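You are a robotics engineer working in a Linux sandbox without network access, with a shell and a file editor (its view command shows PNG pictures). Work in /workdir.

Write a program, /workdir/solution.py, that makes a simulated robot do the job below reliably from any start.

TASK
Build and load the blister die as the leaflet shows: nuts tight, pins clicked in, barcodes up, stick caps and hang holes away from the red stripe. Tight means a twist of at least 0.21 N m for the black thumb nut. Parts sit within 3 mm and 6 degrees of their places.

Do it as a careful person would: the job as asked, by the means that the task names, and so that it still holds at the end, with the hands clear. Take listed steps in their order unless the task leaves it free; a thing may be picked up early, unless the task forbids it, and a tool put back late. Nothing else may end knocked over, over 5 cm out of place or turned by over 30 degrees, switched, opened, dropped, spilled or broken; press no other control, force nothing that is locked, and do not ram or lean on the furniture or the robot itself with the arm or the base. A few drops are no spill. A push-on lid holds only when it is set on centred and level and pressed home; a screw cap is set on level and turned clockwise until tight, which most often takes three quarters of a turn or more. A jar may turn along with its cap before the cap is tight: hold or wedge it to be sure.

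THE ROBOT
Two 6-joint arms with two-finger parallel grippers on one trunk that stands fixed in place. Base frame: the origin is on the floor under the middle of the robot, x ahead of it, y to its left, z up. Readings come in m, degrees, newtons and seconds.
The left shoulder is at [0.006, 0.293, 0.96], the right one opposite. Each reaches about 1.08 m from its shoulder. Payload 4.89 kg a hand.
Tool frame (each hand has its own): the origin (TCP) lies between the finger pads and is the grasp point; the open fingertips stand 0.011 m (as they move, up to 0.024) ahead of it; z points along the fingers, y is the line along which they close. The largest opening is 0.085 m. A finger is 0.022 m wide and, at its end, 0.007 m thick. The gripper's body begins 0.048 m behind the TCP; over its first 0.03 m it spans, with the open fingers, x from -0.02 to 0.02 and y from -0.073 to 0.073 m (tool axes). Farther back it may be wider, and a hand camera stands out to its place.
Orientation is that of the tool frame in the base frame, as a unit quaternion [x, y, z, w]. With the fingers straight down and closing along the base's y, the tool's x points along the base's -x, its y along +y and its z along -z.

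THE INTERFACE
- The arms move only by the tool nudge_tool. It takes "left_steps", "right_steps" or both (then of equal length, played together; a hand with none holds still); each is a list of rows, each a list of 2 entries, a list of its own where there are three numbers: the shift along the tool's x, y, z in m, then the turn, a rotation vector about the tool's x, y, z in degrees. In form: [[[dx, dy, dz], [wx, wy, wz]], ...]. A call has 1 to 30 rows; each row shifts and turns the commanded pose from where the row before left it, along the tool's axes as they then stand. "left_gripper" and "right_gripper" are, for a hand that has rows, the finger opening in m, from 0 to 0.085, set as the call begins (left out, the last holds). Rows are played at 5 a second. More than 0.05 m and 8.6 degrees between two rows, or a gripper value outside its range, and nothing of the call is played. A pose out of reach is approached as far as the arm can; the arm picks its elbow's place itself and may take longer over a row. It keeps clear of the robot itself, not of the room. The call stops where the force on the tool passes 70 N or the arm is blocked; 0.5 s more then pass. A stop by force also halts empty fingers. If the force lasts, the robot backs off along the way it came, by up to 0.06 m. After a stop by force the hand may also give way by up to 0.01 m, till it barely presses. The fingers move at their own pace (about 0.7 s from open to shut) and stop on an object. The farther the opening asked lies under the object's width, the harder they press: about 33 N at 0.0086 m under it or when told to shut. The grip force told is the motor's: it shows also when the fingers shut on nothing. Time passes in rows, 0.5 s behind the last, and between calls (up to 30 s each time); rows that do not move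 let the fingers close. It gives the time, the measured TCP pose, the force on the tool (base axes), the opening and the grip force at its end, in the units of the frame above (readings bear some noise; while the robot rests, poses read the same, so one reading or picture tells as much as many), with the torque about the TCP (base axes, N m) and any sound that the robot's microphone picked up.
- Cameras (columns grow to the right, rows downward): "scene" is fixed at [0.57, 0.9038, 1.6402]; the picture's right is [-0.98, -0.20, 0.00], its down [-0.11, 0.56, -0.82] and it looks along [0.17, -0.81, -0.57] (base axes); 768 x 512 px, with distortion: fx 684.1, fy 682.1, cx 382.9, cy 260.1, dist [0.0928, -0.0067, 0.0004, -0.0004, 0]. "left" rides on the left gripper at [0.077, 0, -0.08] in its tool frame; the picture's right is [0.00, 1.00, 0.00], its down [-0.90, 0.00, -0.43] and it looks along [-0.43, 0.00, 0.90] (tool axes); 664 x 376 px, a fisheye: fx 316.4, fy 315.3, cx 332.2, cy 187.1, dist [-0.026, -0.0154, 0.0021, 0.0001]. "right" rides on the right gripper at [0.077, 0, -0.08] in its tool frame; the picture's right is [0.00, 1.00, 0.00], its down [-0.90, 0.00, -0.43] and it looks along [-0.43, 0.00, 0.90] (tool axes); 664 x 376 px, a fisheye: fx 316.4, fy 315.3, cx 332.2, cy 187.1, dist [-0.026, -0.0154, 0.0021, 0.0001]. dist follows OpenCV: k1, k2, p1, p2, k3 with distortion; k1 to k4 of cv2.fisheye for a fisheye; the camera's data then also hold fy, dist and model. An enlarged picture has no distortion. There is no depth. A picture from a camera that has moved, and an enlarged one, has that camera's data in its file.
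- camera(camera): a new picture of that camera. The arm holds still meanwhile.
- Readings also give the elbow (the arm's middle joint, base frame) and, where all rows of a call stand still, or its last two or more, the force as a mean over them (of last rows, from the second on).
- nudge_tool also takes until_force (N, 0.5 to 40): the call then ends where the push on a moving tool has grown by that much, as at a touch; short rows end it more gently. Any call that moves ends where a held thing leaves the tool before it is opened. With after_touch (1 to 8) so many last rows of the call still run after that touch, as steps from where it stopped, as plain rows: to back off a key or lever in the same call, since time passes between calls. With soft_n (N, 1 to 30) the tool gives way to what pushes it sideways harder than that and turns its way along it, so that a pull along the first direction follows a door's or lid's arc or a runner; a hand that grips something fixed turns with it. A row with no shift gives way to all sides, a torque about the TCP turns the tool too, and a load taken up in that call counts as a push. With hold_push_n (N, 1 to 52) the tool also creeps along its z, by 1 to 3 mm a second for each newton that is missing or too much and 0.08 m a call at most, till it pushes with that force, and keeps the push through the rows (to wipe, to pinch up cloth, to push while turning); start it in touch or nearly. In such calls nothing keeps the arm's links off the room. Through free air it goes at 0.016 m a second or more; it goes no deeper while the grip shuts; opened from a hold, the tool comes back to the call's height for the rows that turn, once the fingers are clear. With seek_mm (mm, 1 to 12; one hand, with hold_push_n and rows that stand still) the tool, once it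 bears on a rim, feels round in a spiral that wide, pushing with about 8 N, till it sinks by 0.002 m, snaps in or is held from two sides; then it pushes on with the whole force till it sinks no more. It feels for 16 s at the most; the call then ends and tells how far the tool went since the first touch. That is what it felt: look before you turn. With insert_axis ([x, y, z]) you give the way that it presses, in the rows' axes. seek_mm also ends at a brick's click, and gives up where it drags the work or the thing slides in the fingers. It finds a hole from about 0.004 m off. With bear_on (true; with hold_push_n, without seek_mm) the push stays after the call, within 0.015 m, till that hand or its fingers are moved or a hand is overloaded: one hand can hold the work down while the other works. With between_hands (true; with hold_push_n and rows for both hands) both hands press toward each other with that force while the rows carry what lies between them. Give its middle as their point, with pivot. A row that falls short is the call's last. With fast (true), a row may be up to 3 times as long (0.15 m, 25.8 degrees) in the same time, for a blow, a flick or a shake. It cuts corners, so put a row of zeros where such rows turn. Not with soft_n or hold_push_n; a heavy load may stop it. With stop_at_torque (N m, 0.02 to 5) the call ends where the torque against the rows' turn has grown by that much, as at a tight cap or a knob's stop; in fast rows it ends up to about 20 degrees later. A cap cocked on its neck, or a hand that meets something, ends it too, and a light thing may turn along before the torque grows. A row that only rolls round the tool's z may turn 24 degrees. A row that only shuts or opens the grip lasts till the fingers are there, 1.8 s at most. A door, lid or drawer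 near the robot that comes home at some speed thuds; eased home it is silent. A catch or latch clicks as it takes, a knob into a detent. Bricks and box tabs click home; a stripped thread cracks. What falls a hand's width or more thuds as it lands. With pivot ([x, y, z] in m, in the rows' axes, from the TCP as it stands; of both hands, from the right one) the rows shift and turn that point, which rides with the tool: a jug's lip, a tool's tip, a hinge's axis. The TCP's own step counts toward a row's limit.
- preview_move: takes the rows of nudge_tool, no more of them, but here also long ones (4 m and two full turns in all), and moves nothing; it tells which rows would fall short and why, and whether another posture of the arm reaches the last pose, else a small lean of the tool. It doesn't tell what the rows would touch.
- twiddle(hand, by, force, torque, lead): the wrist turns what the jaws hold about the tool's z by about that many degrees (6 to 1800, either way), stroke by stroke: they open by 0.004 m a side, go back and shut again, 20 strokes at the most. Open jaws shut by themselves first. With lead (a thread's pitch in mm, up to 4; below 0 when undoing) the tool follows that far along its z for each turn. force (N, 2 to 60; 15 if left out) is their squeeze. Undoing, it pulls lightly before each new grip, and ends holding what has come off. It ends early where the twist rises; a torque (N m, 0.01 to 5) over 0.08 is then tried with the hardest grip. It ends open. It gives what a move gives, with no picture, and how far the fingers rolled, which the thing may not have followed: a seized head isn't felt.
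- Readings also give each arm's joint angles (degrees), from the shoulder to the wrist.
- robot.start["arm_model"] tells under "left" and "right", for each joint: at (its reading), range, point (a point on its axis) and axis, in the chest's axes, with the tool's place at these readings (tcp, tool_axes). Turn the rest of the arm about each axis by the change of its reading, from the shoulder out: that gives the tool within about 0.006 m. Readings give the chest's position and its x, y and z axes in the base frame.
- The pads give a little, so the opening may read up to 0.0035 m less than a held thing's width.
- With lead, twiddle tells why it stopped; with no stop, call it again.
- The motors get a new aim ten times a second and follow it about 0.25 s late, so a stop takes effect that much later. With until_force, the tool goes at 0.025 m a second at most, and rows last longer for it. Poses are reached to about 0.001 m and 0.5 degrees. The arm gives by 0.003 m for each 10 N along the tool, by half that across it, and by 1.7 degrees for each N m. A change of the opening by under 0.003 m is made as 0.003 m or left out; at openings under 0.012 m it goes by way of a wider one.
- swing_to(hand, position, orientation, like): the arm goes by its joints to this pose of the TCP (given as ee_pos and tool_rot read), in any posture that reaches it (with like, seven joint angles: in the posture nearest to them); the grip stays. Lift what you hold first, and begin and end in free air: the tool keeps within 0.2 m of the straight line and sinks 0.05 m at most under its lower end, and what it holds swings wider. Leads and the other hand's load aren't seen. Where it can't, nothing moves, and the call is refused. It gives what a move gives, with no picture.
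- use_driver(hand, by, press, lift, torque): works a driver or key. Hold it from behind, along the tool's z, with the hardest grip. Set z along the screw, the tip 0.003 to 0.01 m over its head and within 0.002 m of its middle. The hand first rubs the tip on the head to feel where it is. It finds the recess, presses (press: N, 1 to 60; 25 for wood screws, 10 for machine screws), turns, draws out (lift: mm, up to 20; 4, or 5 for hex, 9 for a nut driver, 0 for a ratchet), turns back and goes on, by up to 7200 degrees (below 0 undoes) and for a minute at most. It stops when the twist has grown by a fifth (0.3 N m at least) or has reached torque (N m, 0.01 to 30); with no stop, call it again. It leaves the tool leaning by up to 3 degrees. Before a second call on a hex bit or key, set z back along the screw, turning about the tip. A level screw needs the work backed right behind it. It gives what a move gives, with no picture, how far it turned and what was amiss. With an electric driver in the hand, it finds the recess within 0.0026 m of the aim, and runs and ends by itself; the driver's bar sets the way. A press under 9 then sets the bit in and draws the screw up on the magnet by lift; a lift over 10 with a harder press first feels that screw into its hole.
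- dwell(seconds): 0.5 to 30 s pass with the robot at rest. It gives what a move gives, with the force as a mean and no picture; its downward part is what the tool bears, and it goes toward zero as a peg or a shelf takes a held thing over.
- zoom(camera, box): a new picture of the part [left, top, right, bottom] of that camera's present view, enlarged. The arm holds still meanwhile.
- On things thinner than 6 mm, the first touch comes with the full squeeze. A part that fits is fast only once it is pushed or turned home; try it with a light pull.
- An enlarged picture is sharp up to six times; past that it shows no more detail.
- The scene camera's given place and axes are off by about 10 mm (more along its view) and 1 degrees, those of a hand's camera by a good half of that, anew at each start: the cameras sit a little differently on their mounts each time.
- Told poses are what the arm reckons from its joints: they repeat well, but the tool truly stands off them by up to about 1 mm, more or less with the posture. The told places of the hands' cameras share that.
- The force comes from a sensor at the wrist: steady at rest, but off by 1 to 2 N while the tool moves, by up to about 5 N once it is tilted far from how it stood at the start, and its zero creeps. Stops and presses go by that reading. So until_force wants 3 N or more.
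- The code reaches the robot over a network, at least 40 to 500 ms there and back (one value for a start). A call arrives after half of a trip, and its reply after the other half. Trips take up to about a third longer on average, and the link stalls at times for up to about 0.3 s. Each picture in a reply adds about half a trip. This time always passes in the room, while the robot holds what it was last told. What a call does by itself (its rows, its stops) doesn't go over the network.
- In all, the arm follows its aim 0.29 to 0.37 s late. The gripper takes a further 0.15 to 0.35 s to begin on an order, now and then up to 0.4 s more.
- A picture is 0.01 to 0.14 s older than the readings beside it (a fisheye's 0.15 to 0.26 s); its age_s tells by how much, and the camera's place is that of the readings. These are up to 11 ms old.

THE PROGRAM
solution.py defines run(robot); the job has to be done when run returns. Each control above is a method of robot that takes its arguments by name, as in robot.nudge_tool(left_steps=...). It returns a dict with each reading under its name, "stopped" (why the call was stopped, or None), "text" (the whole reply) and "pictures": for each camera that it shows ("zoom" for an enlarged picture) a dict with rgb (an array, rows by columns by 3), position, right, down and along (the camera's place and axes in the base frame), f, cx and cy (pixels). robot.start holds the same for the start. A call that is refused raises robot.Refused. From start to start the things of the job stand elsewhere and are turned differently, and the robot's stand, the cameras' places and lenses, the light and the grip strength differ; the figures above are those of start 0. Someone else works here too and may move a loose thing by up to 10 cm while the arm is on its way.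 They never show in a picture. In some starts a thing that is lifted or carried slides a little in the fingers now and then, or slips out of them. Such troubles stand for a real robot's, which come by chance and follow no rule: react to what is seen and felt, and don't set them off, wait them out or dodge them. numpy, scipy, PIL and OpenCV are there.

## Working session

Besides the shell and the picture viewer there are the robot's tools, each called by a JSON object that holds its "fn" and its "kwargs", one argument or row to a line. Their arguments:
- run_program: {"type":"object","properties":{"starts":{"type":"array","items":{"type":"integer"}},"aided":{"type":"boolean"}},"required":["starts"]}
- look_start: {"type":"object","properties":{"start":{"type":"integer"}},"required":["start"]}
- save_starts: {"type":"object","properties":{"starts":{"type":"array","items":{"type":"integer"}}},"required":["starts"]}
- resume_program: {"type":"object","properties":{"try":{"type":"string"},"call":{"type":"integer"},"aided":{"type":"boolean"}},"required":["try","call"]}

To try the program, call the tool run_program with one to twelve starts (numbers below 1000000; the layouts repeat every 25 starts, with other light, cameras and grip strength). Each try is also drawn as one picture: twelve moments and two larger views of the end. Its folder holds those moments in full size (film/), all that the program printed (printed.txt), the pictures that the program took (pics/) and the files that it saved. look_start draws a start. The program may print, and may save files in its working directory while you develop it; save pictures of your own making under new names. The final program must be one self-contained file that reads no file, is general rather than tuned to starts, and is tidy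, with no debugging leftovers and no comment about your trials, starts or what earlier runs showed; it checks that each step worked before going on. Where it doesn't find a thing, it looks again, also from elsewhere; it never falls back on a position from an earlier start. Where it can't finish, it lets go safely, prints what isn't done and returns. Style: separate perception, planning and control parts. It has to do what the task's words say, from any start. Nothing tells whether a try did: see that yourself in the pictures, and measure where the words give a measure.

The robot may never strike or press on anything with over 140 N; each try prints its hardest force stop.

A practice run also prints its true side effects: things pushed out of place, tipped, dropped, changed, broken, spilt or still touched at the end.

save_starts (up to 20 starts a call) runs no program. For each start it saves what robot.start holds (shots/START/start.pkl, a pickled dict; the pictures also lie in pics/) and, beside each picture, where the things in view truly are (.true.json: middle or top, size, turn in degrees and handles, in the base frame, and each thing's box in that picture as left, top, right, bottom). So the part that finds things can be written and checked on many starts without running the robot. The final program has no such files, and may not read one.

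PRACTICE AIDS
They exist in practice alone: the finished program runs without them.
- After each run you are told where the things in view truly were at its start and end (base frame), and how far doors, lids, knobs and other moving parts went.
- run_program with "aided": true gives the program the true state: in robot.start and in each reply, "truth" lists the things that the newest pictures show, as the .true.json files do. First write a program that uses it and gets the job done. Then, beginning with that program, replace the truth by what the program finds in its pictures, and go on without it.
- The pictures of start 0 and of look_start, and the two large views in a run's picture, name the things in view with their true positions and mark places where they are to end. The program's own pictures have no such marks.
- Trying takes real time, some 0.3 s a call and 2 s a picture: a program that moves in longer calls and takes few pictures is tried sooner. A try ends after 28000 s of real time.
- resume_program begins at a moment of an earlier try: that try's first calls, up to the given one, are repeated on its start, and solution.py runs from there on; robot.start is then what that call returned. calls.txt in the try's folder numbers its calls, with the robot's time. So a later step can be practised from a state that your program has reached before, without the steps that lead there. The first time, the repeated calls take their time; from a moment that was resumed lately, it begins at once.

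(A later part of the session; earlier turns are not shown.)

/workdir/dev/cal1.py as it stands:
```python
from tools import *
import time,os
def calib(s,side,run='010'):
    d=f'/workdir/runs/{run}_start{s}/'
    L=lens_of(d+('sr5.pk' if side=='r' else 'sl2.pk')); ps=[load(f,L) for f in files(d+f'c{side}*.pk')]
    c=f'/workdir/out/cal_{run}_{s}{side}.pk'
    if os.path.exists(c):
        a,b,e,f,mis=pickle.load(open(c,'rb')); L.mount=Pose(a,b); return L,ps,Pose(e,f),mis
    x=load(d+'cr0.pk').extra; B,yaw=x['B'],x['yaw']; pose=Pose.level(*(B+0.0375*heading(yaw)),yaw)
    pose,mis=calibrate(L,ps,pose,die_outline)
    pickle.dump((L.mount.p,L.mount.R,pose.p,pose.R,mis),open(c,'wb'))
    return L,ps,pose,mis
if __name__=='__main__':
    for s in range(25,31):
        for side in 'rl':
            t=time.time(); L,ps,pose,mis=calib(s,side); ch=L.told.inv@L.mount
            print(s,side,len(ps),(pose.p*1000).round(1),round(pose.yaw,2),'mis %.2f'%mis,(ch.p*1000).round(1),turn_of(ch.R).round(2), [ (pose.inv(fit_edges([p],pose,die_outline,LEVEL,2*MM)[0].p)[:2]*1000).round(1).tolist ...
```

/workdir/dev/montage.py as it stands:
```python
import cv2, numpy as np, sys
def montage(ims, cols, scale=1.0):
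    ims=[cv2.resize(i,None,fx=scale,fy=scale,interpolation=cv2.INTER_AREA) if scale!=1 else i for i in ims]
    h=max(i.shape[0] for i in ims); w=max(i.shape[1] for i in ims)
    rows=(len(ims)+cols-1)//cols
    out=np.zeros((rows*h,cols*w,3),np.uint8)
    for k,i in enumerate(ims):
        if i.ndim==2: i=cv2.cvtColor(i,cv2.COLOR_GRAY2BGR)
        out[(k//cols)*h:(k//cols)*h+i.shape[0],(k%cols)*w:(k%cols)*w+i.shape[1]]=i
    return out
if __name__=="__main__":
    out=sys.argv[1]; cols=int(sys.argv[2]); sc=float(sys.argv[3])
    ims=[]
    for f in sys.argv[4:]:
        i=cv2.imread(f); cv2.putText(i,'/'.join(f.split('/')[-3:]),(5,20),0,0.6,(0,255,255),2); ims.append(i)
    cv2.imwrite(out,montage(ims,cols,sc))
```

View /workdir/start0/pics/000_scene.png

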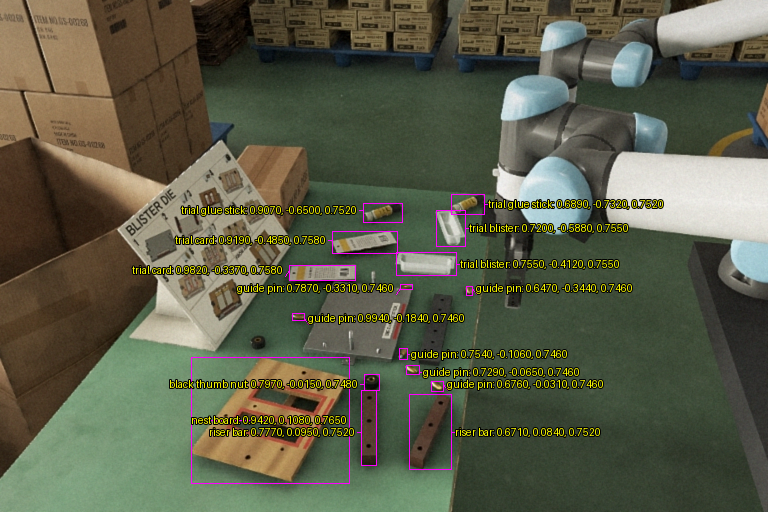

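View /workdir/out/leaf.png

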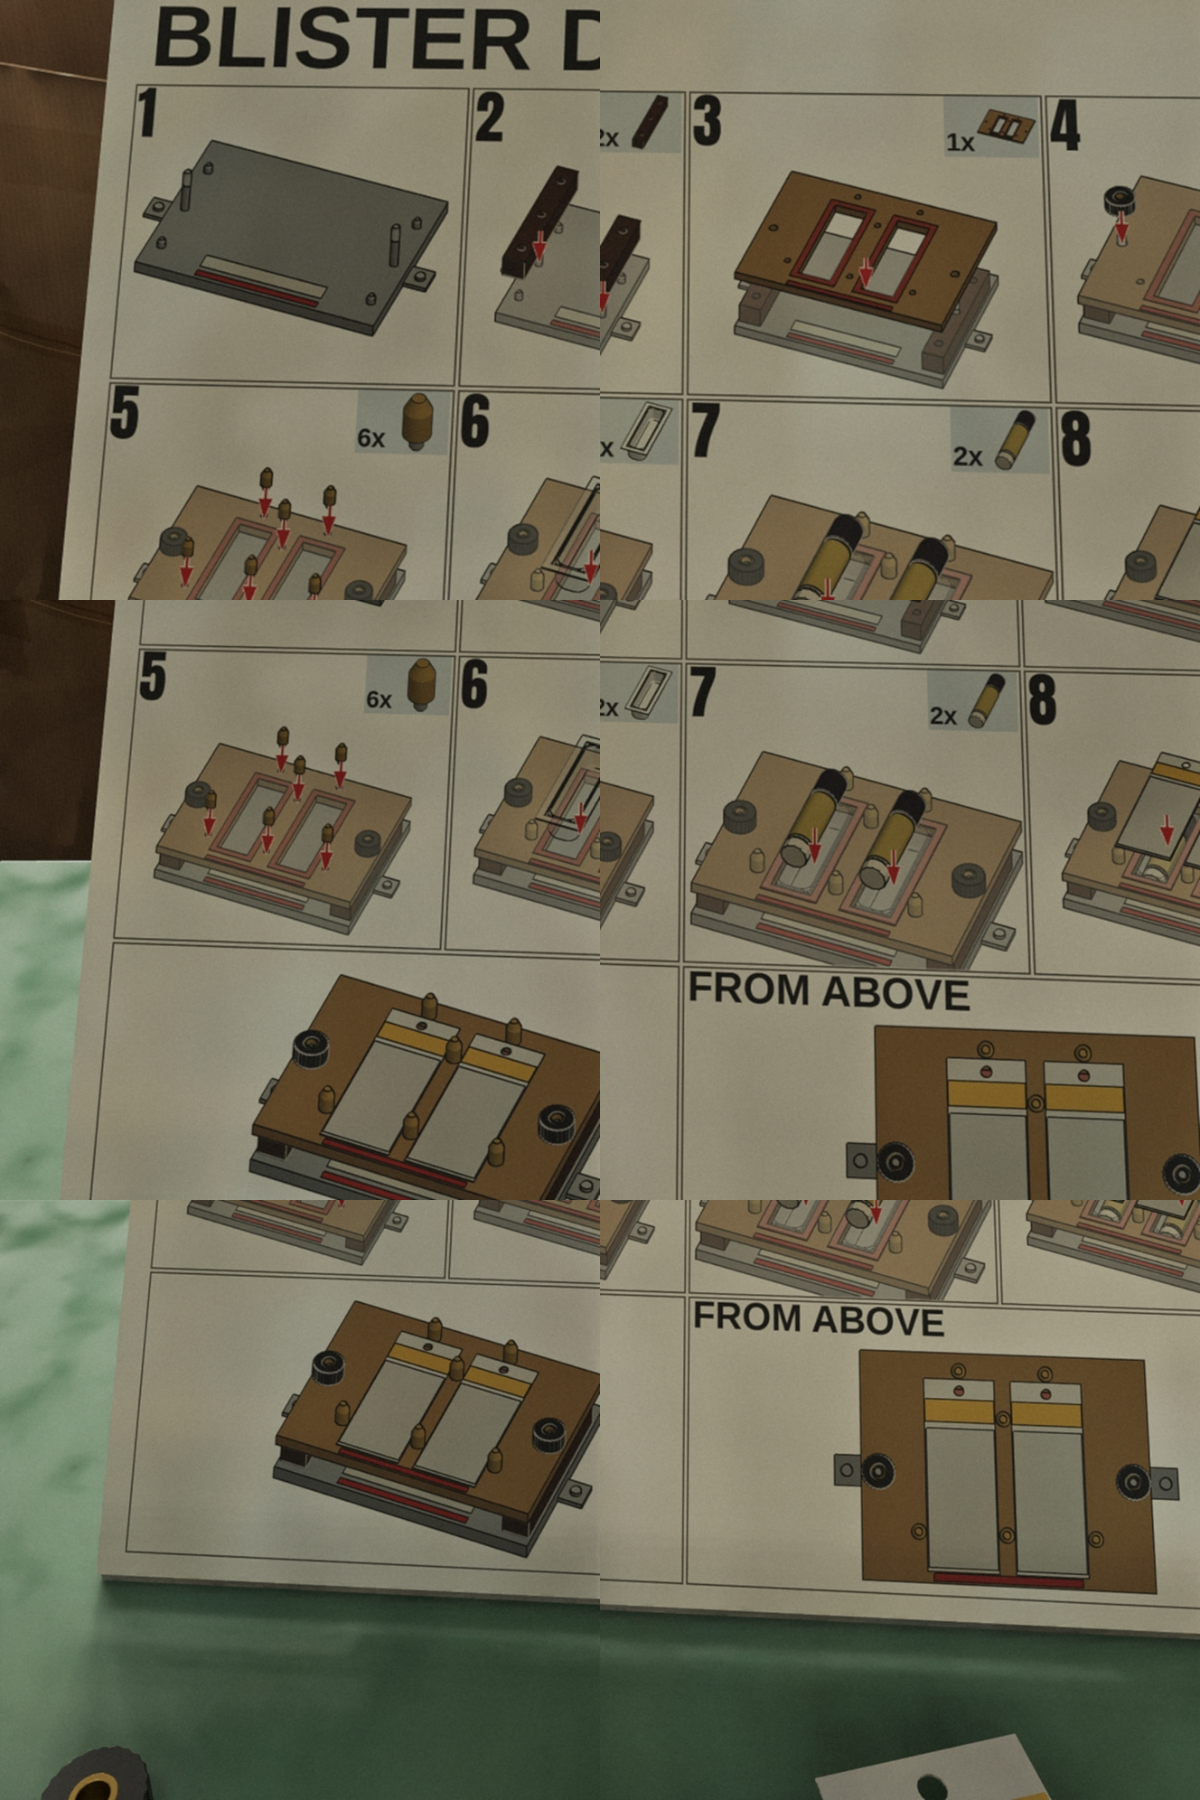

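```bash
cd /workdir/dev; cat tools.py ev1.py; cat /workdir/runs/017_start25/log.txt | cut -c1-200 | head -150
```

```text
import sys, pickle, glob, json, re, cv2, numpy as np
sys.path.insert(0,'/workdir/dev')
import lib
from lib import *
from montage import montage
np.set_printoptions(precision=4, suppress=True, linewidth=200)
class FakeLens: pass
def load(path, lens=None):
    d=pickle.load(open(path,'rb'))
    p=Picture.__new__(Picture)
    p.rgb=np.ascontiguousarray(cv2.imdecode(d['png'],1)[...,::-1]); p.f=d['f']; p.centre=d['centre']; p.tool=Pose(*d['tool']); p.opening=d['opening']
    if lens is None:
        lens=FakeLens(); lens.gains=d.get('gains',np.ones(3,np.float32)); lens.told=Pose(*d['told']); lens.mount=Pose(*d['mount'])
    p.lens=lens; p.cache={}; p.extra=d
    return p
def things(s):
    seen={}
    for c in ('scene','left','right'):
        for t in json.load(open(f'/workdir/shots/{s%25}/pics/000_{c}.true.json'))['things']:
            seen[(t['name'],tuple(t['centre']))]=t
    return list(seen.values())
def ortho(pic,x0,x1,y0,y1,z,res):
    xs=np.arange(x1,x0,-res); ys=np.arange(y1,y0,-res)
    X,Y=np.meshgrid(xs,ys,indexing='ij')
    uv=pic.project(np.stack([X,Y,np.full_like(X,z)],-1)).astype(np.float32)
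    return cv2.remap(pic.rgb,uv[...,0],uv[...,1],cv2.INTER_LINEAR)
def save(name,rgb): cv2.imwrite('/workdir/out/'+name,rgb[...,::-1] if rgb.ndim==3 else rgb)

def draw(pic,pose,outline,im=None,mask=True):
    im=pic.rgb.copy() if im is None else im
    for e in outline(pose.inv(pic.pose.p)):
        uv=pic.project(pose(e.points))
        for (u,v),s in zip(uv,pic.shows(uv)):
            cv2.circle(im,(int(u*16),int(v*16)),12,(0,255,255) if s else (255,0,255),-1,cv2.LINE_AA,4)
    return im
def ortho_at(pic,pose,x0,x1,y0,y1,z,res):
    xs=np.arange(x1,x0,-res); ys=np.arange(y1,y0,-res)
    X,Y=np.meshgrid(xs,ys,indexing='ij')
    uv=pic.project(pose(np.stack([X,Y,np.full_like(X,z)],-1))).astype(np.float32)
    return cv2.remap(pic.rgb,uv[...,0],uv[...,1],cv2.INTER_CUBIC)
def group(pattern):
    fs=sorted(glob.glob(pattern),key=lambda f:[int(x) for x in re.findall(r'\d+',f)]); ps=[load(fs[0])]
    return ps+[load(f,ps[0].lens) for f in fs[1:]]
def sheet(name,ims,cols,scale=1):
    ims=[cv2.resize(i,None,fx=scale,fy=scale,interpolation=cv2.INTER_AREA) for i in ims]
    h,w=ims[0].shape[:2]; ims=[cv2.resize(i,(w,h)) for i in ims]
    while len(ims)%cols: ims.append(ims[0]*0)
    save(name,np.vstack([np.hstack(ims[i:i+cols]) for i in range(0,len(ims),cols)]))
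def lens_of(path):
    d=pickle.load(open(path,'rb')); L=Lens.__new__(Lens); L.told=Pose(*d['told']); L.mount=Pose(*d['mount']); L.gains=np.ones(3,np.float32)
    L.balance(load(path,L)); return L
def files(pattern): return sorted(glob.glob(pattern),key=lambda f:[int(x) for x in re.findall(r'\d+',f)])
def residuals(pics_poses,outline,width=1.5*MM):
    """per edge group: list of (model point, outward, signed residual mm (found edge further outward = +))"""
    out={}
    for p,pose in pics_poses:
        for k,e in enumerate(outline(pose.inv(p.pose.p))):
            for sel in np.array_split(np.arange(len(e.points)),1):
                m=match_edges(p,pose,[e],width)
                if not m.found.any(): continue
                pts=m.points[m.found]; idx=[np.argmin(np.linalg.norm(e.points-q,axis=1)) for q in pts]
                o=e.outward[idx]; o=o/np.linalg.norm(o,axis=1,keepdims=True)
                gain=((p.project(pose(pts+1e-4*o))-p.project(pose(pts)))*m.normals[m.found]).sum(1)/0.1
                out.setdefault(k,[]).append(np.c_[pts*1000,o,-m.misses(pose)/gain])
    return {k:np.vstack(v) for k,v in out.items()}
from cal1 import *
KN={'nest board':BOARD,'riser bar':RISER,'trial blister':BLISTER,'trial glue stick':STICK,'trial card':CARD,'guide pin':PIN,'black thumb nut':NUT}
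import collections
def truth_of(s):
    out=[]
    for t in things(s):
        k=KN[t['name']]; out.append((k,Pose.level(*t['centre'][:2],TABLE+k.height,t['yaw']+(0 if k is PIN else 90))@Pose.level(-0.0055*(k is PIN),0,0)))
    return out
ims=[]
def snap(p,k,P):
    if k is BLISTER: return
    u,v=p.project(P.p); size=60 if k.small else 400
    im=cv2.resize(cv2.getRectSubPix(p.rgb,(size,size),(float(u),float(v))),(250,250),interpolation=cv2.INTER_CUBIC)
    for e in k.outline(P.inv(p.pose.p)):
        for q in (p.project(P(e.points))-(u,v))*250/size+124.5: cv2.circle(im,tuple((q*16).astype(int)),12,(0,255,255),-1,cv2.LINE_AA,4)
    ims.append(im)
if __name__=='__main__':
  lib.GOOD_SHARE=0.35
  stat=collections.defaultdict(list); tt=collections.Counter()
  for s in range(25,31):
    T=truth_of(s)
    for side,pat in (('r','sr*'),('l','sl*'),('r','h_*')):
        L,_,die,_=calib(s,side)
        def allowed(p): q=die.inv(p); return -0.25<q[0]<0.21 and -0.65<q[1]<0.55
        for f in files(f'/workdir/runs/010_start{s}/{pat}.pk'):
            p=load(f,L)
            for k in LOOSE_KINDS:
                t0=time.time(); F=find_parts(p,k,TABLE+k.height,allowed); tt[k.name]+=time.time()-t0; tt['n']+=1/7
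                mine=[P for kk,P in T if kk is k]; hit=set()
                for pose,sh in F:
                    o=mm(5.5*(k is PIN),0,0); d=[np.linalg.norm(pose(o)-P(o)) for P in mine]; i=int(np.argmin(d)) if d else -1
                    if d and d[i]<0.012:
                        hit.add(i); dy=wrap(pose.yaw-mine[i].yaw,k.period) if k.period else 0
                        stat[k.name,'true'].append(sh)
                        if sh>0.6 and abs(dy)>12 and abs(abs(dy)-90)>12: print('yaw',f[14:],k.name,round(dy),round(sh,2)); snap(p,k,pose)
                    elif k is NUT and sh>0.6: stat[k.name,'other'].append(sh)
                    else:
                        stat[k.name,'false'].append(sh)
                        if sh>0.62: print('false',f[14:],k.name,pose.p,round(sh,2)); snap(p,k,pose)
                for i,P in enumerate(mine):
                    if i not in hit and in_sight(p,k,P)>0.97 and np.linalg.norm(P.p-p.pose.p)<0.5: print('miss',f[14:],k.name,P.p,p.project(P.p).round()); stat[k.name,'miss'].append(0)
  for k in sorted(stat): print(k,len(stat[k]),np.percentile(stat[k],[0,5,25,50,100]).round(2))
  print({k:round(v/tt['n'],2) for k,v in tt.items()})
  if ims: sheet('a.png',ims,6)
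survey [ 0.855  -0.2007  0.752 ] {}
take guide pin right t=90.5 pic=26 at [144.  15.  -6.] yaw 170 lean 20 w 11.8 cost 0.2+0.1
  feel t=95.8 d=[-0.1  0.1  0.2] r=[-0.2 -0.3 -0.1] w=18.0 g=0.1 F=[-0.1  1.   0.4]
  inhand 28 w=11.2 g=35.0 x=0.3 z=0.0 p=0.0 (0.90) x=-2.9 z=-1.6 p=1.9 (0.95)
  inhand 29 w=11.2 g=35.8 x=0.3 z=-0.0 p=0.0 (0.90) x=-2.3 z=-1.3 p=1.4 (0.90)
  feel t=110.1 d=[0.4 0.4 0.1] r=[-0.1 -0.2 -0.3] w=11.2 g=34.9 F=[ 0.7 -1.3 -0.7]
= rack_pin True 114.5
take guide pin right t=120.3 pic=30 at [-175.  167.   -6.] yaw 146 lean 20 w 11.8 cost 0.2+0.3
  feel t=128.0 d=[-0.2  0.2  0.3] r=[-0.1  0.  -0.2] w=18.0 g=0.1 F=[-0.2  0.8  0.5]
  inhand 32 w=11.2 g=34.9 x=-0.4 z=0.0 p=0.0 (0.80) x=-3.3 z=-1.4 p=2.5 (0.85)
  inhand 33 w=11.2 g=34.8 x=-0.1 z=0.0 p=0.0 (0.85) x=-2.8 z=-1.2 p=2.9 (0.90)
  feel t=142.4 d=[-0.2 -0.  -0.2] r=[-0.1 -0.1 -0.2] w=11.2 g=35.0 F=[ 1.1 -1.5 -0.5]
= rack_pin True 146.4
take guide pin right t=152.2 pic=34 at [-122.  133.   -6.] yaw 152 lean 15 w 11.8 cost 0.0+0.3
  feel t=156.6 d=[ 0.  -0.3 -0.1] r=[-0.  -0.1  0.1] w=18.0 g=0.0 F=[-0.3  0.5 -0.4]
  inhand 36 w=11.6 g=34.8 x=-0.6 z=0.0 p=0.0 (0.76) x=-1.3 z=-0.3 p=1.2 (0.73)
  inhand 37 w=11.6 g=35.4 x=-0.8 z=0.0 p=0.0 (1.00) x=-1.0 z=0.0 p=1.0 (0.95)
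  feel t=172.7 d=[ 0.2  0.6 -0.2] r=[ 0.3 -0.2 -0.5] w=11.6 g=34.3 F=[ 0.5  1.1 -1.3]
= rack_pin True 177.0
take guide pin right t=185.8 pic=38 at [-207. -148.   -6.] yaw 109 lean 20 w 11.8 cost 0.2+0.4
  feel t=193.5 d=[-0.8  0.4 -0.1] r=[ 0.4 -0.  -0.2] w=17.2 g=0.0 F=[ 0.5  0.1 -0.5]
  inhand 40 w=11.2 g=35.0 x=-0.2 z=0.0 p=0.0 (0.95) x=-2.5 z=-1.1 p=1.8 (0.95)
  inhand 41 w=11.2 g=34.4 x=-0.1 z=-0.0 p=0.0 (0.85) x=-2.6 z=-1.1 p=2.6 (0.95)
  feel t=208.7 d=[ 0.1 -0.4  0.7] r=[0.5 0.2 0. ] w=11.2 g=34.8 F=[ 0.9 -1.5 -1. ]
= rack_pin True 212.6
relay guide pin
take guide pin right t=220.5 pic=42 at [ -73. -134.   -6.] yaw 34 lean 8 w 26.8 cost 5.4+3.4
  feel t=228.5 d=[-0.  -0.5 -0.3] r=[-0.2  0.  -0.1] w=33.2 g=0.2 F=[ 0.5 -0.2  0. ]
Trying again: the fingers shut beside a guide pin
relay guide pin
take guide pin right t=240.4 pic=44 at [-99.  99.  -6.] yaw -106 lean 0 w 26.8 cost 4.0+0.2
  feel t=248.3 d=[0.4 0.1 0.2] r=[-0.  -0.2 -0.3] w=33.2 g=0.1 F=[ 0.6 -0.4 -0.1]
  inhand 46 w=27.2 g=34.2 x=0.1 z=0.0 p=0.0 (0.81) x=0.2 z=-0.6 p=-1.1 (0.76)
  inhand 47 w=27.2 g=34.1 x=0.1 z=0.0 p=0.0 (0.98) x=0.1 z=-0.1 p=-0.3 (0.95)
  feel t=262.2 d=[-0.4  0.5 -0.1] r=[ 0.2 -0.3 -0.2] w=26.8 g=34.7 F=[ 0.5 -0.3  0.9]
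Trying again: a guide pin is no longer where it was seen
take guide pin right t=277.3 pic=50 at [-156.  197.   -6.] yaw -59 lean 15 w 11.8 cost 0.0+0.6
  feel t=285.0 d=[0.5 0.2 0.4] r=[ 0.2 -0.3 -0.2] w=18.0 g=0.1 F=[0.7 0.4 0.8]
  inhand 52 w=11.2 g=35.3 x=-0.6 z=0.0 p=0.0 (0.62) x=-3.1 z=-1.0 p=6.2 (0.50)
  inhand 53 w=11.2 g=34.5 x=-0.6 z=0.0 p=0.0 (0.90) x=-0.9 z=-0.1 p=0.9 (0.95)
  feel t=298.7 d=[-0.2 -0.1  0.2] r=[ 0.3  0.2 -0.2] w=11.2 g=34.9 F=[-0.6  1.6 -0.5]
= rack_pin True 303.2
relay guide pin
Trying again: no guide pin can be reached
relay guide pin
Trying again: no guide pin can be reached
relay guide pin
Trying again: no guide pin can be reached
relay guide pin
Trying again: no guide pin can be reached
relay guide pin
Trying again: no guide pin can be reached
relay guide pin
Trying again: no guide pin can be reached
= rack_pin False 317.9
take riser bar right t=322.8 pic=54 at [-184.  284.   12.] yaw 79 lean 0 w 24.0 cost 0.0+0.3
  feel t=330.5 d=[-0.1 -0.8 -0.3] r=[-0.4 -0.  -0. ] w=29.6 g=0.1 F=[ 0.4 -0.3  0.2]
  inhand 56 w=24.0 g=35.4 x=-0.6 z=0.0 p=0.0 (0.74) x=-0.6 z=0.0 p=-0.0 (0.74)
  inhand 57 w=24.0 g=34.7 x=-0.6 z=0.0 p=0.0 (0.74) x=-0.5 z=0.2 p=0.2 (0.76)
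  feel t=345.9 d=[-0.2  0.1  2.1] r=[ 0.2  0.3 -0. ] w=24.0 g=34.6 F=[ 0.6 -0.1  2.3]
  seen 58 riser bar [-0.1 -0.7  0. ] 0.1 (0.94) [ 0.  -0.7 -0.2] 0.1 (0.94)
= set_riser True 349.8
take riser bar right t=354.1 pic=59 at [-78. 295.  12.] yaw 102 lean 0 w 24.0 cost 0.0+0.4
  feel t=359.4 d=[-0.  -0.6  0.2] r=[ 0.  -0.2  0.1] w=30.0 g=0.0 F=[ 0.4 -0.5 -0.1]
  inhand 61 w=24.0 g=34.6 x=0.6 z=0.0 p=0.0 (0.74) x=0.6 z=-0.2 p=0.1 (0.74)
  inhand 62 w=24.0 g=34.7 x=0.6 z=0.0 p=0.0 (0.68) x=0.6 z=-0.2 p=0.2 (0.64)
  feel t=374.9 d=[-0.3  0.4  2.1] r=[ 0.  -0.1  0.4] w=24.0 g=34.7 F=[-0.5 -0.4  3.6]
  seen 63 riser bar [0.3 0.1 0. ] 0.4 (0.94) [ 0.3  0.1 -0.2] 0.4 (0.95)
= set_riser True 379.4
relay nest board
take nest board left t=387.3 pic=64 at [ 81. 308.  18.] yaw -8 lean 10 w 35.6 cost 0.5+1.3
  feel t=392.8 d=[ 0.4 -0.2  0.5] r=[-0.2 -0.3 -0.4] w=41.6 g=0.1 F=[0.1 0.4 0.7]
  inhand 66 w=34.8 g=34.6 x=-0.1 z=0.0 p=0.0 (0.94) x=-0.3 z=0.1 p=1.1 (0.89)
  inhand 67 w=34.8 g=34.8 x=-0.1 z=0.0 p=0.0 (0.93) x=-0.3 z=0.1 p=1.1 (0.89)
  feel t=406.2 d=[-0.5 -0.2  0.8] r=[ 0.  -0.2 -0.2] w=34.8 g=35.0 F=[ 0.4  0.2 -0.9]
take nest board right t=418.2 pic=68 at [-176.  274.   -2.] yaw -30 lean 0 w 35.6 cost 0.0+0.3
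  feel t=425.9 d=[ 0.7 -0.1 -0.1] r=[-0.2  0.4 -0.2] w=41.2 g=0.2 F=[0.1 0.4 0.2]
  inhand 70 w=34.8 g=34.2 x=-0.2 z=-0.0 p=0.0 (1.00) x=-0.2 z=0.1 p=-0.4 (1.00)
  inhand 71 w=34.8 g=34.7 x=-0.2 z=-0.0 p=0.0 (1.00) x=-0.2 z=0.1 p=-0.0 (1.00)
  feel t=439.2 d=[0.1 0.2 1.9] r=[ 0.  -0.1 -0. ] w=34.8 g=34.9 F=[0.5 0.  0.3]
  seen 72 nest board [ 0.4 -0.2  0. ] 0.1 (0.93) [ 0.4 -0.2  0. ] 0.1 (0.93)
= set_board True 443.1
take thumb nut right t=445.6 pic=73 at [-58. 185.   4.] yaw 67 lean 0 w 28.0 cost 0.0+0.0
  feel t=453.4 d=[ 0.5 -0.2 -0.4] r=[ 0.4  0.1 -0.4] w=34.4 g=0.1 F=[ 0.5 -0.2  0.5]
  inhand 75 w=27.6 g=34.9 x=0.1 z=0.0 p=0.0 (0.92) x=0.7 z=-0.6 p=-0.8 (0.92)
  inhand 76 w=27.6 g=34.6 x=0.2 z=0.0 p=0.0 (0.65) x=1.2 z=-1.2 p=-2.6 (0.63)
  feel t=466.0 d=[-0.6  0.6  2.5] r=[-0.2 -0.1  0.2] w=27.6 g=35.0 F=[ 0.1 -0.6  1.2]
  feel t=477.6 d=[0.3 0.3 0.8] r=[-0.   0.3  0.2] w=34.4 g=0.1 F=[ 0.9 -0.6  0.6]
  regrip 27.6 20.1 z 69.5
  regrip 27.6 20.3 z 68.1
  regrip 27.6 20.1 z 66.3
  regrip 27.6 19.6 z 65.0
  regrip 27.6 19.9 z 64.0
  regrip 27.6 20.4 z 61.8
  regrip 27.6 20.2 z 60.9
  regrip 27.6 19.8 z 59.7
  regrip 26.8 33.4 z 59.6
  twist -0.04 roll 100 z 59.6
  twist 0.12 roll 80 z 59.3
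  twist 0.14 roll 76 z 59.2
  twist 0.13 roll 74 z 59.2
  twist 0.19 roll 73 z 59.2
  twist 0.15 roll 70 z 59.1
  twist 0.13 roll 66 z 59.4
  twist 0.09 roll 64 z 59.5
  twist 0.11 roll 42 z 60.0
  twist 0.13 roll 41 z 60.0
  twist 0.14 roll 38 z 59.9
  twist 0.11 roll 37 z 59.8
  twist 0.09 roll 34 z 59.7
  twist 0.16 roll 30 z 59.6
  twist 0.17 roll 10 z 59.5
  regrip 27.6 20.0 z 59.4
  regrip 26.8 34.2 z 59.4
  twist 0.04 roll 100 z 59.3
  twist 0.15 roll 99 z 59.2
  twist 0.18 roll 97 z 59.2
  twist 0.16 roll 95 z 59.1
  twist 0.16 roll 67 z 59.8
  twist 0.2 roll 65 z 59.9
  twist 0.18 roll 33 z 59.7
  twist 0.19 roll 31 z 59.5
  regrip 27.2 20.0 z 59.4
  regrip 27.2 34.7 z 59.3
  twist -0.17 roll 100 z 59.3
  twist -0.04 roll 98 z 59.2
  twist 0.03 roll 97 z 59.1
  twist 0.12 roll 95 z 59.0
  twist 0.18 roll 93 z 58.9
  seen 77 thumb nut [-0.5  0.2  0. ] 0.0 (0.59) [-0.5 -0.2  0.8] 0.0 (0.59)
= screw_on_nut True 810.1
take thumb nut right t=817.1 pic=78 at [191. 114.   4.] yaw -173 lean 40 w 28.0 cost 2.0+1.9
  feel t=825.2 d=[-0.1 -0.8 -0.2] r=[ 0.2 -0.4  0.3] w=34.0 g=0.1 F=[-0.4  1.4  0.5]
  inhand 80 w=27.2 g=34.1 x=-0.1 z=0.0 p=0.0 (1.00) x=-0.1 z=-2.0 p=0.0 (1.00)
  inhand 81 w=27.2 g=34.8 x=-0.1 z=0.0 p=0.0 (0.65) x=-0.0 z=-2.3 p=0.6 (0.63)
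  feel t=838.5 d=[-0.2 -0.4  2.8] r=[ 0.3 -0.1 -0. ] w=27.2 g=35.0 F=[0.8 0.5 2.6]
  feel t=852.1 d=[-0.6  0.1 -0.1] r=[ 0.  -0.1 -0. ] w=34.0 g=0.0 F=[0.  0.1 0.3]
  regrip 27.2 2.5 z 68.8
  regrip 26.8 3.3 z 67.2
  regrip 27.2 3.4 z 65.7
  regrip 27.2 3.2 z 64.0
  regrip 27.2 3.6 z 63.2
  regrip 27.2 3.4 z 61.4
  regrip 27.2 2.9 z 60.3
  regrip 27.2 2.9 z 58.8
  regrip 27.2 33.8 z 58.8
  twist -0.13 roll 101 z 58.8
  twist -0.02 roll 99 z 58.7
  twist 0.03 roll 97 z 58.6
  twist 0.05 roll 95 z 58.5
```

```bash
cd /workdir/dev; cat exp/m4.py; cat /workdir/runs/019_start25/printed.txt | cut -c1-220 | head -70; cat /workdir/runs/017_start25/log.txt | cut -c1-200 | sed -n '150,260p'
```

```text
def run(robot):
    b=begin(robot); W=b.world; R=b.right; job=Job(b)
    seat=job.seat(STUDS[0],50)
    def dw(s=0.5):
        R.note(robot.dwell(seconds=s)); return R.twist
    def yaw():
        T=[t for t in robot.zoom(camera='right',box=[300,200,360,260])['truth'] if 'nut' in t['name']]
        if not T: T=[t for t in robot.camera(camera='right')['truth'] if 'nut' in t['name']]
        return min(T,key=lambda t:np.linalg.norm(np.array(t['centre'])-seat.p))['yaw'] if T else None
    tool=seat@pinch(mm(0,0,-8),4.5*MM,28*MM,0,0)
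    R.move(tool.raised(0.03),opening=0.036); R.settle(tool.raised(0.017)); R.feel_down(tool,5)
    def regrip(roll=100,shut=0.0):
        R.set_fingers(0.036); R.roll(R.reach.solve(R.aim)[1]-roll,rest=2); dw(); z=dw(); R.set_fingers(shut); return z
    def loosen():
        regrip(0); R.roll(-45,rest=2); R.set_fingers(0.036); print('loosened',yaw())
    print('at first',yaw()); loosen()
    z=regrip(); out=[]
    for i in range(26):
        R.roll(2.5,rest=1); a=R.twist; c=dw(); d=dw(); out.append((yaw(),*[int(round(100*(v-z))) for v in (a,c,d)]))
    print(out); R.set_fingers(0.036); print('open',yaw())
    for step in (8,23):
        regrip(); R.ROW_ROLL=step; st=R.roll(69,rest=1); R.ROW_ROLL=23; print('fast',step,dw(),st,end=' '); R.set_fingers(0.036); print(yaw())
    for f,t in ((60,0.3),(60,0.35),(60,0.5),(60,1.0)):
        R.roll(R.reach.solve(R.aim)[1],rest=1); z0=R.pose
        r=robot.twiddle(hand='right',by=60,force=f,torque=t); R.note(r); print('twiddle',t,extra_text(R),fmt(z0.inv@R.pose),yaw()); R.aim=R.pose
    loosen(); R.roll(R.reach.solve(R.aim)[1],rest=1); z0=R.pose
    r=robot.twiddle(hand='right',by=180,force=30,torque=0.35); R.note(r); print('twiddle',extra_text(R),fmt(z0.inv@R.pose),yaw()); R.aim=R.pose
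    R.move(R.aim.raised(0.1),rest=2)
    res=[]
    for x,y in ((0.65,-0.39),(0.65,-0.25),(0.65,-0.11),(0.75,-0.29),(0.70,-0.11)):
      for tilt in (80,70):
        line=''
        for az in range(-160,180,20):
            T=hand_pose(vec(x,y,0.762),az,tilt)@Pose.level(0,0,0,180)
            if R.reach.margin(T)<0: line+=' '; continue
            P=[R.aim]+R.reach.line(R.aim,T.raised(0.12),0.1,25)+[T]
            r=robot.preview_move(right_steps=[[(a.inv@c).p.tolist(),turn_of((a.inv@c).R).tolist()] for a,c in zip(P,P[1:])])
            t=r['text']; res.append((x,y,tilt,az,len(P)-1,t)); line+='.' if 'every row' in t else 'B' if 'body' in t else 'x'
        print(x,y,tilt,'|'+line+'|')
    pickle.dump(res,open('prev.pkl','wb')); print(r.keys())
state 017_start25/t0810.st
at first 139.0
loosened 140.0
[(140.0, 16, 8, 4), (140.0, 30, 18, 18), (140.0, 37, 25, 17), (139.0, 41, 29, 25), (139.0, 39, 23, 19), (139.0, 26, 21, 12), (139.0, 35, 23, 9), (139.0, 29, 14, 11), (139.0, 25, 17, 2), (139.0, 10, 6, -3), (139.0, 16, 4,
open 137.0
fast 8 0.12 None 137.0
fast 23 0.21 None 137.0
twiddle 0.3 ['fingers rolled: 0.0', 'strokes: 2', 'stopped: the twist at the wrist rose to the torque asked for'] [0. 0. 0.] [-0.1 -0.1 -0.8] 137.0
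twiddle 0.35 ['fingers rolled: 27.0', 'strokes: 2', 'stopped: the twist at the wrist rose to the torque asked for'] [-0.   0.   0.1] [-0.3  0.1 31. ] 136.0
twiddle 0.5 ['fingers rolled: 60.0', 'strokes: 1'] [0.1 0.4 0.1] [-0.3  0.1 60.1] 136.0
twiddle 1.0 ['fingers rolled: 60.0', 'strokes: 1'] [0.1 0.1 0.2] [-0.2  0.1 59.9] 136.0
loosened 136.0
twiddle ['fingers rolled: 0.0', 'strokes: 2', 'stopped: the twist at the wrist rose to the torque asked for'] [0.  0.2 0.1] [-0.   0.   2.8] 136.0
0.65 -0.39 80 |.... B.  .. .....|
0.65 -0.39 70 |....B............|
0.65 -0.25 80 | .... .. ..  ....|
0.65 -0.25 70 |.....B.. ........|
0.65 -0.11 80 |   ..  .  .. ... |
0.65 -0.11 70 |   ...... .......|
0.75 -0.29 80 |   .  .. ..  ..  |
0.75 -0.29 70 |  ...B.. ......x |
0.7 -0.11 80 |    . ..  .. ... |
0.7 -0.11 70 |   ..B... ...... |
dict_keys(['stopped', 'text', 'every row is in reach', 'truth', 'pictures'])
  twist 0.05 roll 95 z 58.5
  twist 0.06 roll 93 z 58.4
  twist 0.08 roll 91 z 58.3
  twist 0.11 roll 89 z 58.2
  twist 0.13 roll 87 z 58.0
  twist 0.13 roll 85 z 58.3
  twist 0.19 roll 84 z 58.4
  twist 0.15 roll 81 z 58.8
  twist 0.11 roll 79 z 58.9
  twist 0.15 roll 77 z 59.1
  twist 0.12 roll 75 z 59.2
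  twist 0.05 roll 73 z 59.2
  twist 0.11 roll 71 z 59.3
  twist 0.02 roll 67 z 59.2
  twist 0.05 roll 55 z 59.1
  twist 0.18 roll 53 z 59.1
  twist 0.14 roll 52 z 59.1
  twist 0.2 roll 49 z 59.1
  seen 82 thumb nut [-0.1 -0.4  0. ] 0.0 (0.69) [ 0.1  0.  -0.9] 0.0 (0.69)
= screw_on_nut True 1045.7
take standing guide pin right t=1049.6 pic=83 at [-155.  -91.    0.] yaw 0 lean 0 w 11.8 cost 0.0+1.0
  feel t=1057.5 d=[-0.4  0.3  0. ] r=[ 0.  -0.2 -0.5] w=18.0 g=0.1 F=[0.4 0.  0.1]
  inhand 85 w=12.0 g=34.3 x=-0.2 z=-0.0 p=0.0 (0.94) x=-0.7 z=0.4 p=1.7 (1.00)
  inhand 86 w=12.0 g=35.1 x=-0.2 z=0.0 p=0.0 (1.00) x=-0.6 z=0.3 p=0.8 (1.00)
  feel t=1070.1 d=[-0.1  0.3  6.1] r=[-0.1  0.2  0.1] w=12.0 g=34.8 F=[ 0.1  0.5 -0.4]
    [1080.1] w=11.6 g=34.3 ['the right tool went since the first touch: [0.0021, -0.0012, -0.0097]', 'stopped in row 3 (right hand): it sank and bears again, or is held from two sides; the commanded p
  seek t=1080.1 d=[ 1.8 -0.9 -3.9] r=[ 2.5  0.  -0.3] w=11.6 g=34.3 F=[-1.6  0.3  2.3]
  seen 87 standing guide pin [ 3.3 -0.5  0. ] 0.0 (0.77) [ 0.  -0.8  7.5] 0.0 (0.87)
= click_in_pin True 1084.5
take standing guide pin right t=1087.7 pic=88 at [-156.  -55.    0.] yaw 0 lean 10 w 11.8 cost 0.5+1.0
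  feel t=1095.5 d=[ 0.3  0.2 -0.6] r=[-0.1 -0.4 -0.5] w=17.2 g=0.0 F=[ 0.   0.1 -0.3]
  inhand 90 w=12.0 g=34.7 x=0.2 z=0.0 p=0.0 (1.00) x=-6.8 z=6.8 p=4.4 (0.79)
  inhand 91 w=12.0 g=34.6 x=0.1 z=0.0 p=0.0 (1.00) x=-0.3 z=0.4 p=-0.2 (1.00)
  feel t=1108.1 d=[0.2 0.1 6.6] r=[-0.1  0.   0.2] w=12.0 g=35.3 F=[0.5 0.8 0.2]
    [1121.7] w=11.6 g=34.9 ['the right tool went since the first touch: [0.0011, -0.0009, -0.0092]', 'heard: snap', 'stopped in row 3 (right hand): it sank and bears again, or is held from two sides; 
  seek t=1121.7 d=[ 1.2 -0.8 -3.5] r=[2.3 0.3 0.1] w=11.6 g=34.9 F=[-2.7  2.2  3.3]
  seen 92 standing guide pin [ 0.7 -0.6  0. ] 0.0 (0.93) [ 0.1 -0.6  1. ] 0.0 (0.98)
= click_in_pin True 1126.0
take standing guide pin right t=1128.9 pic=93 at [-155.   53.    0.] yaw 0 lean 0 w 11.8 cost 0.0+1.0
  feel t=1136.6 d=[-0.2 -0.2 -0.2] r=[-0.3 -0.  -0.2] w=17.6 g=0.1 F=[-0.4  0.1  0.8]
  inhand 95 w=12.0 g=35.0 x=-0.0 z=0.0 p=0.0 (1.00) x=-0.6 z=0.6 p=1.3 (1.00)
  inhand 96 w=12.0 g=35.2 x=-0.0 z=0.0 p=0.0 (1.00) x=-0.4 z=0.4 p=0.6 (1.00)
  feel t=1149.5 d=[-0.2  0.   5.4] r=[ 0.5  0.1 -0. ] w=12.0 g=35.1 F=[0.9 0.2 0.1]
    [1153.4] w=12.0 g=35.0 ['the right tool went since the first touch: [0.0005, 0.0002, -0.0093]', 'heard: snap', 'stopped in row 3 (right hand): it sank and bears again, or is held from two sides; t
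  seek t=1153.4 d=[ 0.6  0.1 -3.6] r=[0.2 0.  0.1] w=12.0 g=35.0 F=[-2.3  0.7  4. ]
  seen 97 standing guide pin [ 0.4 -0.1  0. ] 0.0 (1.00) [-0.5 -0.1  1.9] 0.0 (1.00)
= click_in_pin True 1157.8
take standing guide pin right t=1160.6 pic=98 at [-155.  -19.    0.] yaw 0 lean 0 w 11.8 cost 0.0+1.0
  feel t=1168.4 d=[ 0.1 -0.1  0.1] r=[-0.2  0.2  0.1] w=17.6 g=0.0 F=[ 0.6 -0.1  0.1]
  inhand 100 w=12.0 g=35.3 x=-0.3 z=0.0 p=0.0 (0.81) x=-2.4 z=2.5 p=4.8 (0.81)
  inhand 101 w=12.0 g=35.0 x=-0.2 z=0.0 p=0.0 (1.00) x=-0.6 z=0.4 p=0.7 (1.00)
  feel t=1180.3 d=[-0.5  0.5  5.8] r=[ 0.2 -0.1 -0.4] w=12.0 g=35.2 F=[ 0.9  0.6 -1.3]
    [1192.1] w=11.6 g=34.9 ['the right tool went since the first touch: [0.0009, -0.0008, -0.0092]', 'heard: snap', 'stopped in row 3 (right hand): it sank and bears again, or is held from two sides; 
  seek t=1192.1 d=[ 0.5 -0.4 -3.7] r=[ 1.9 -0.8 -0.1] w=11.6 g=34.9 F=[-2.3  0.   3.4]
  seen 102 standing guide pin [ 0.6 -0.6  0. ] 0.0 (1.00) [-1.2 -0.7  3.6] 0.0 (1.00)
= click_in_pin True 1196.4
take standing guide pin right t=1198.8 pic=103 at [-156.   17.    0.] yaw 0 lean 0 w 11.8 cost 0.0+1.0
  feel t=1206.6 d=[-0.1  0.1 -0.2] r=[-0.2 -0.   0.1] w=17.6 g=0.0 F=[0.3 0.2 0.3]
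  inhand 105 w=12.0 g=35.2 x=-0.2 z=-0.0 p=0.0 (0.88) x=-0.9 z=0.9 p=1.8 (0.94)
  inhand 106 w=12.0 g=34.8 x=-0.1 z=0.0 p=0.0 (1.00) x=-0.5 z=0.4 p=0.7 (1.00)
  feel t=1218.5 d=[0.4 0.2 6.3] r=[ 0.2  0.1 -0.1] w=12.0 g=34.8 F=[ 1.6  0.  -0.6]
    [1229.5] w=11.6 g=34.7 ['the right tool went since the first touch: [0.0016, 0.0017, -0.0091]', 'stopped in row 3 (right hand): it sank and bears again, or is held from two sides; the commanded po
  seek t=1229.5 d=[ 2.   1.6 -3.4] r=[-2.7 -0.5  0.1] w=11.6 g=34.7 F=[-3.3  1.2  3.2]
  seen 107 standing guide pin [3.3 0.3 0. ] 0.0 (0.74) [-1.2  0.6 10.5] 0.0 (0.82)
= click_in_pin True 1233.8
relay guide pin
Trying again: no guide pin can be reached
relay guide pin
Trying again: no guide pin can be reached
relay guide pin
Trying again: no guide pin can be reached
relay guide pin
Trying again: no guide pin can be reached
relay guide pin
Trying again: no guide pin can be reached
relay guide pin
Trying again: no guide pin can be reached
= click_in_pin False 1248.6
Not done: guide pin 6 of 6
```

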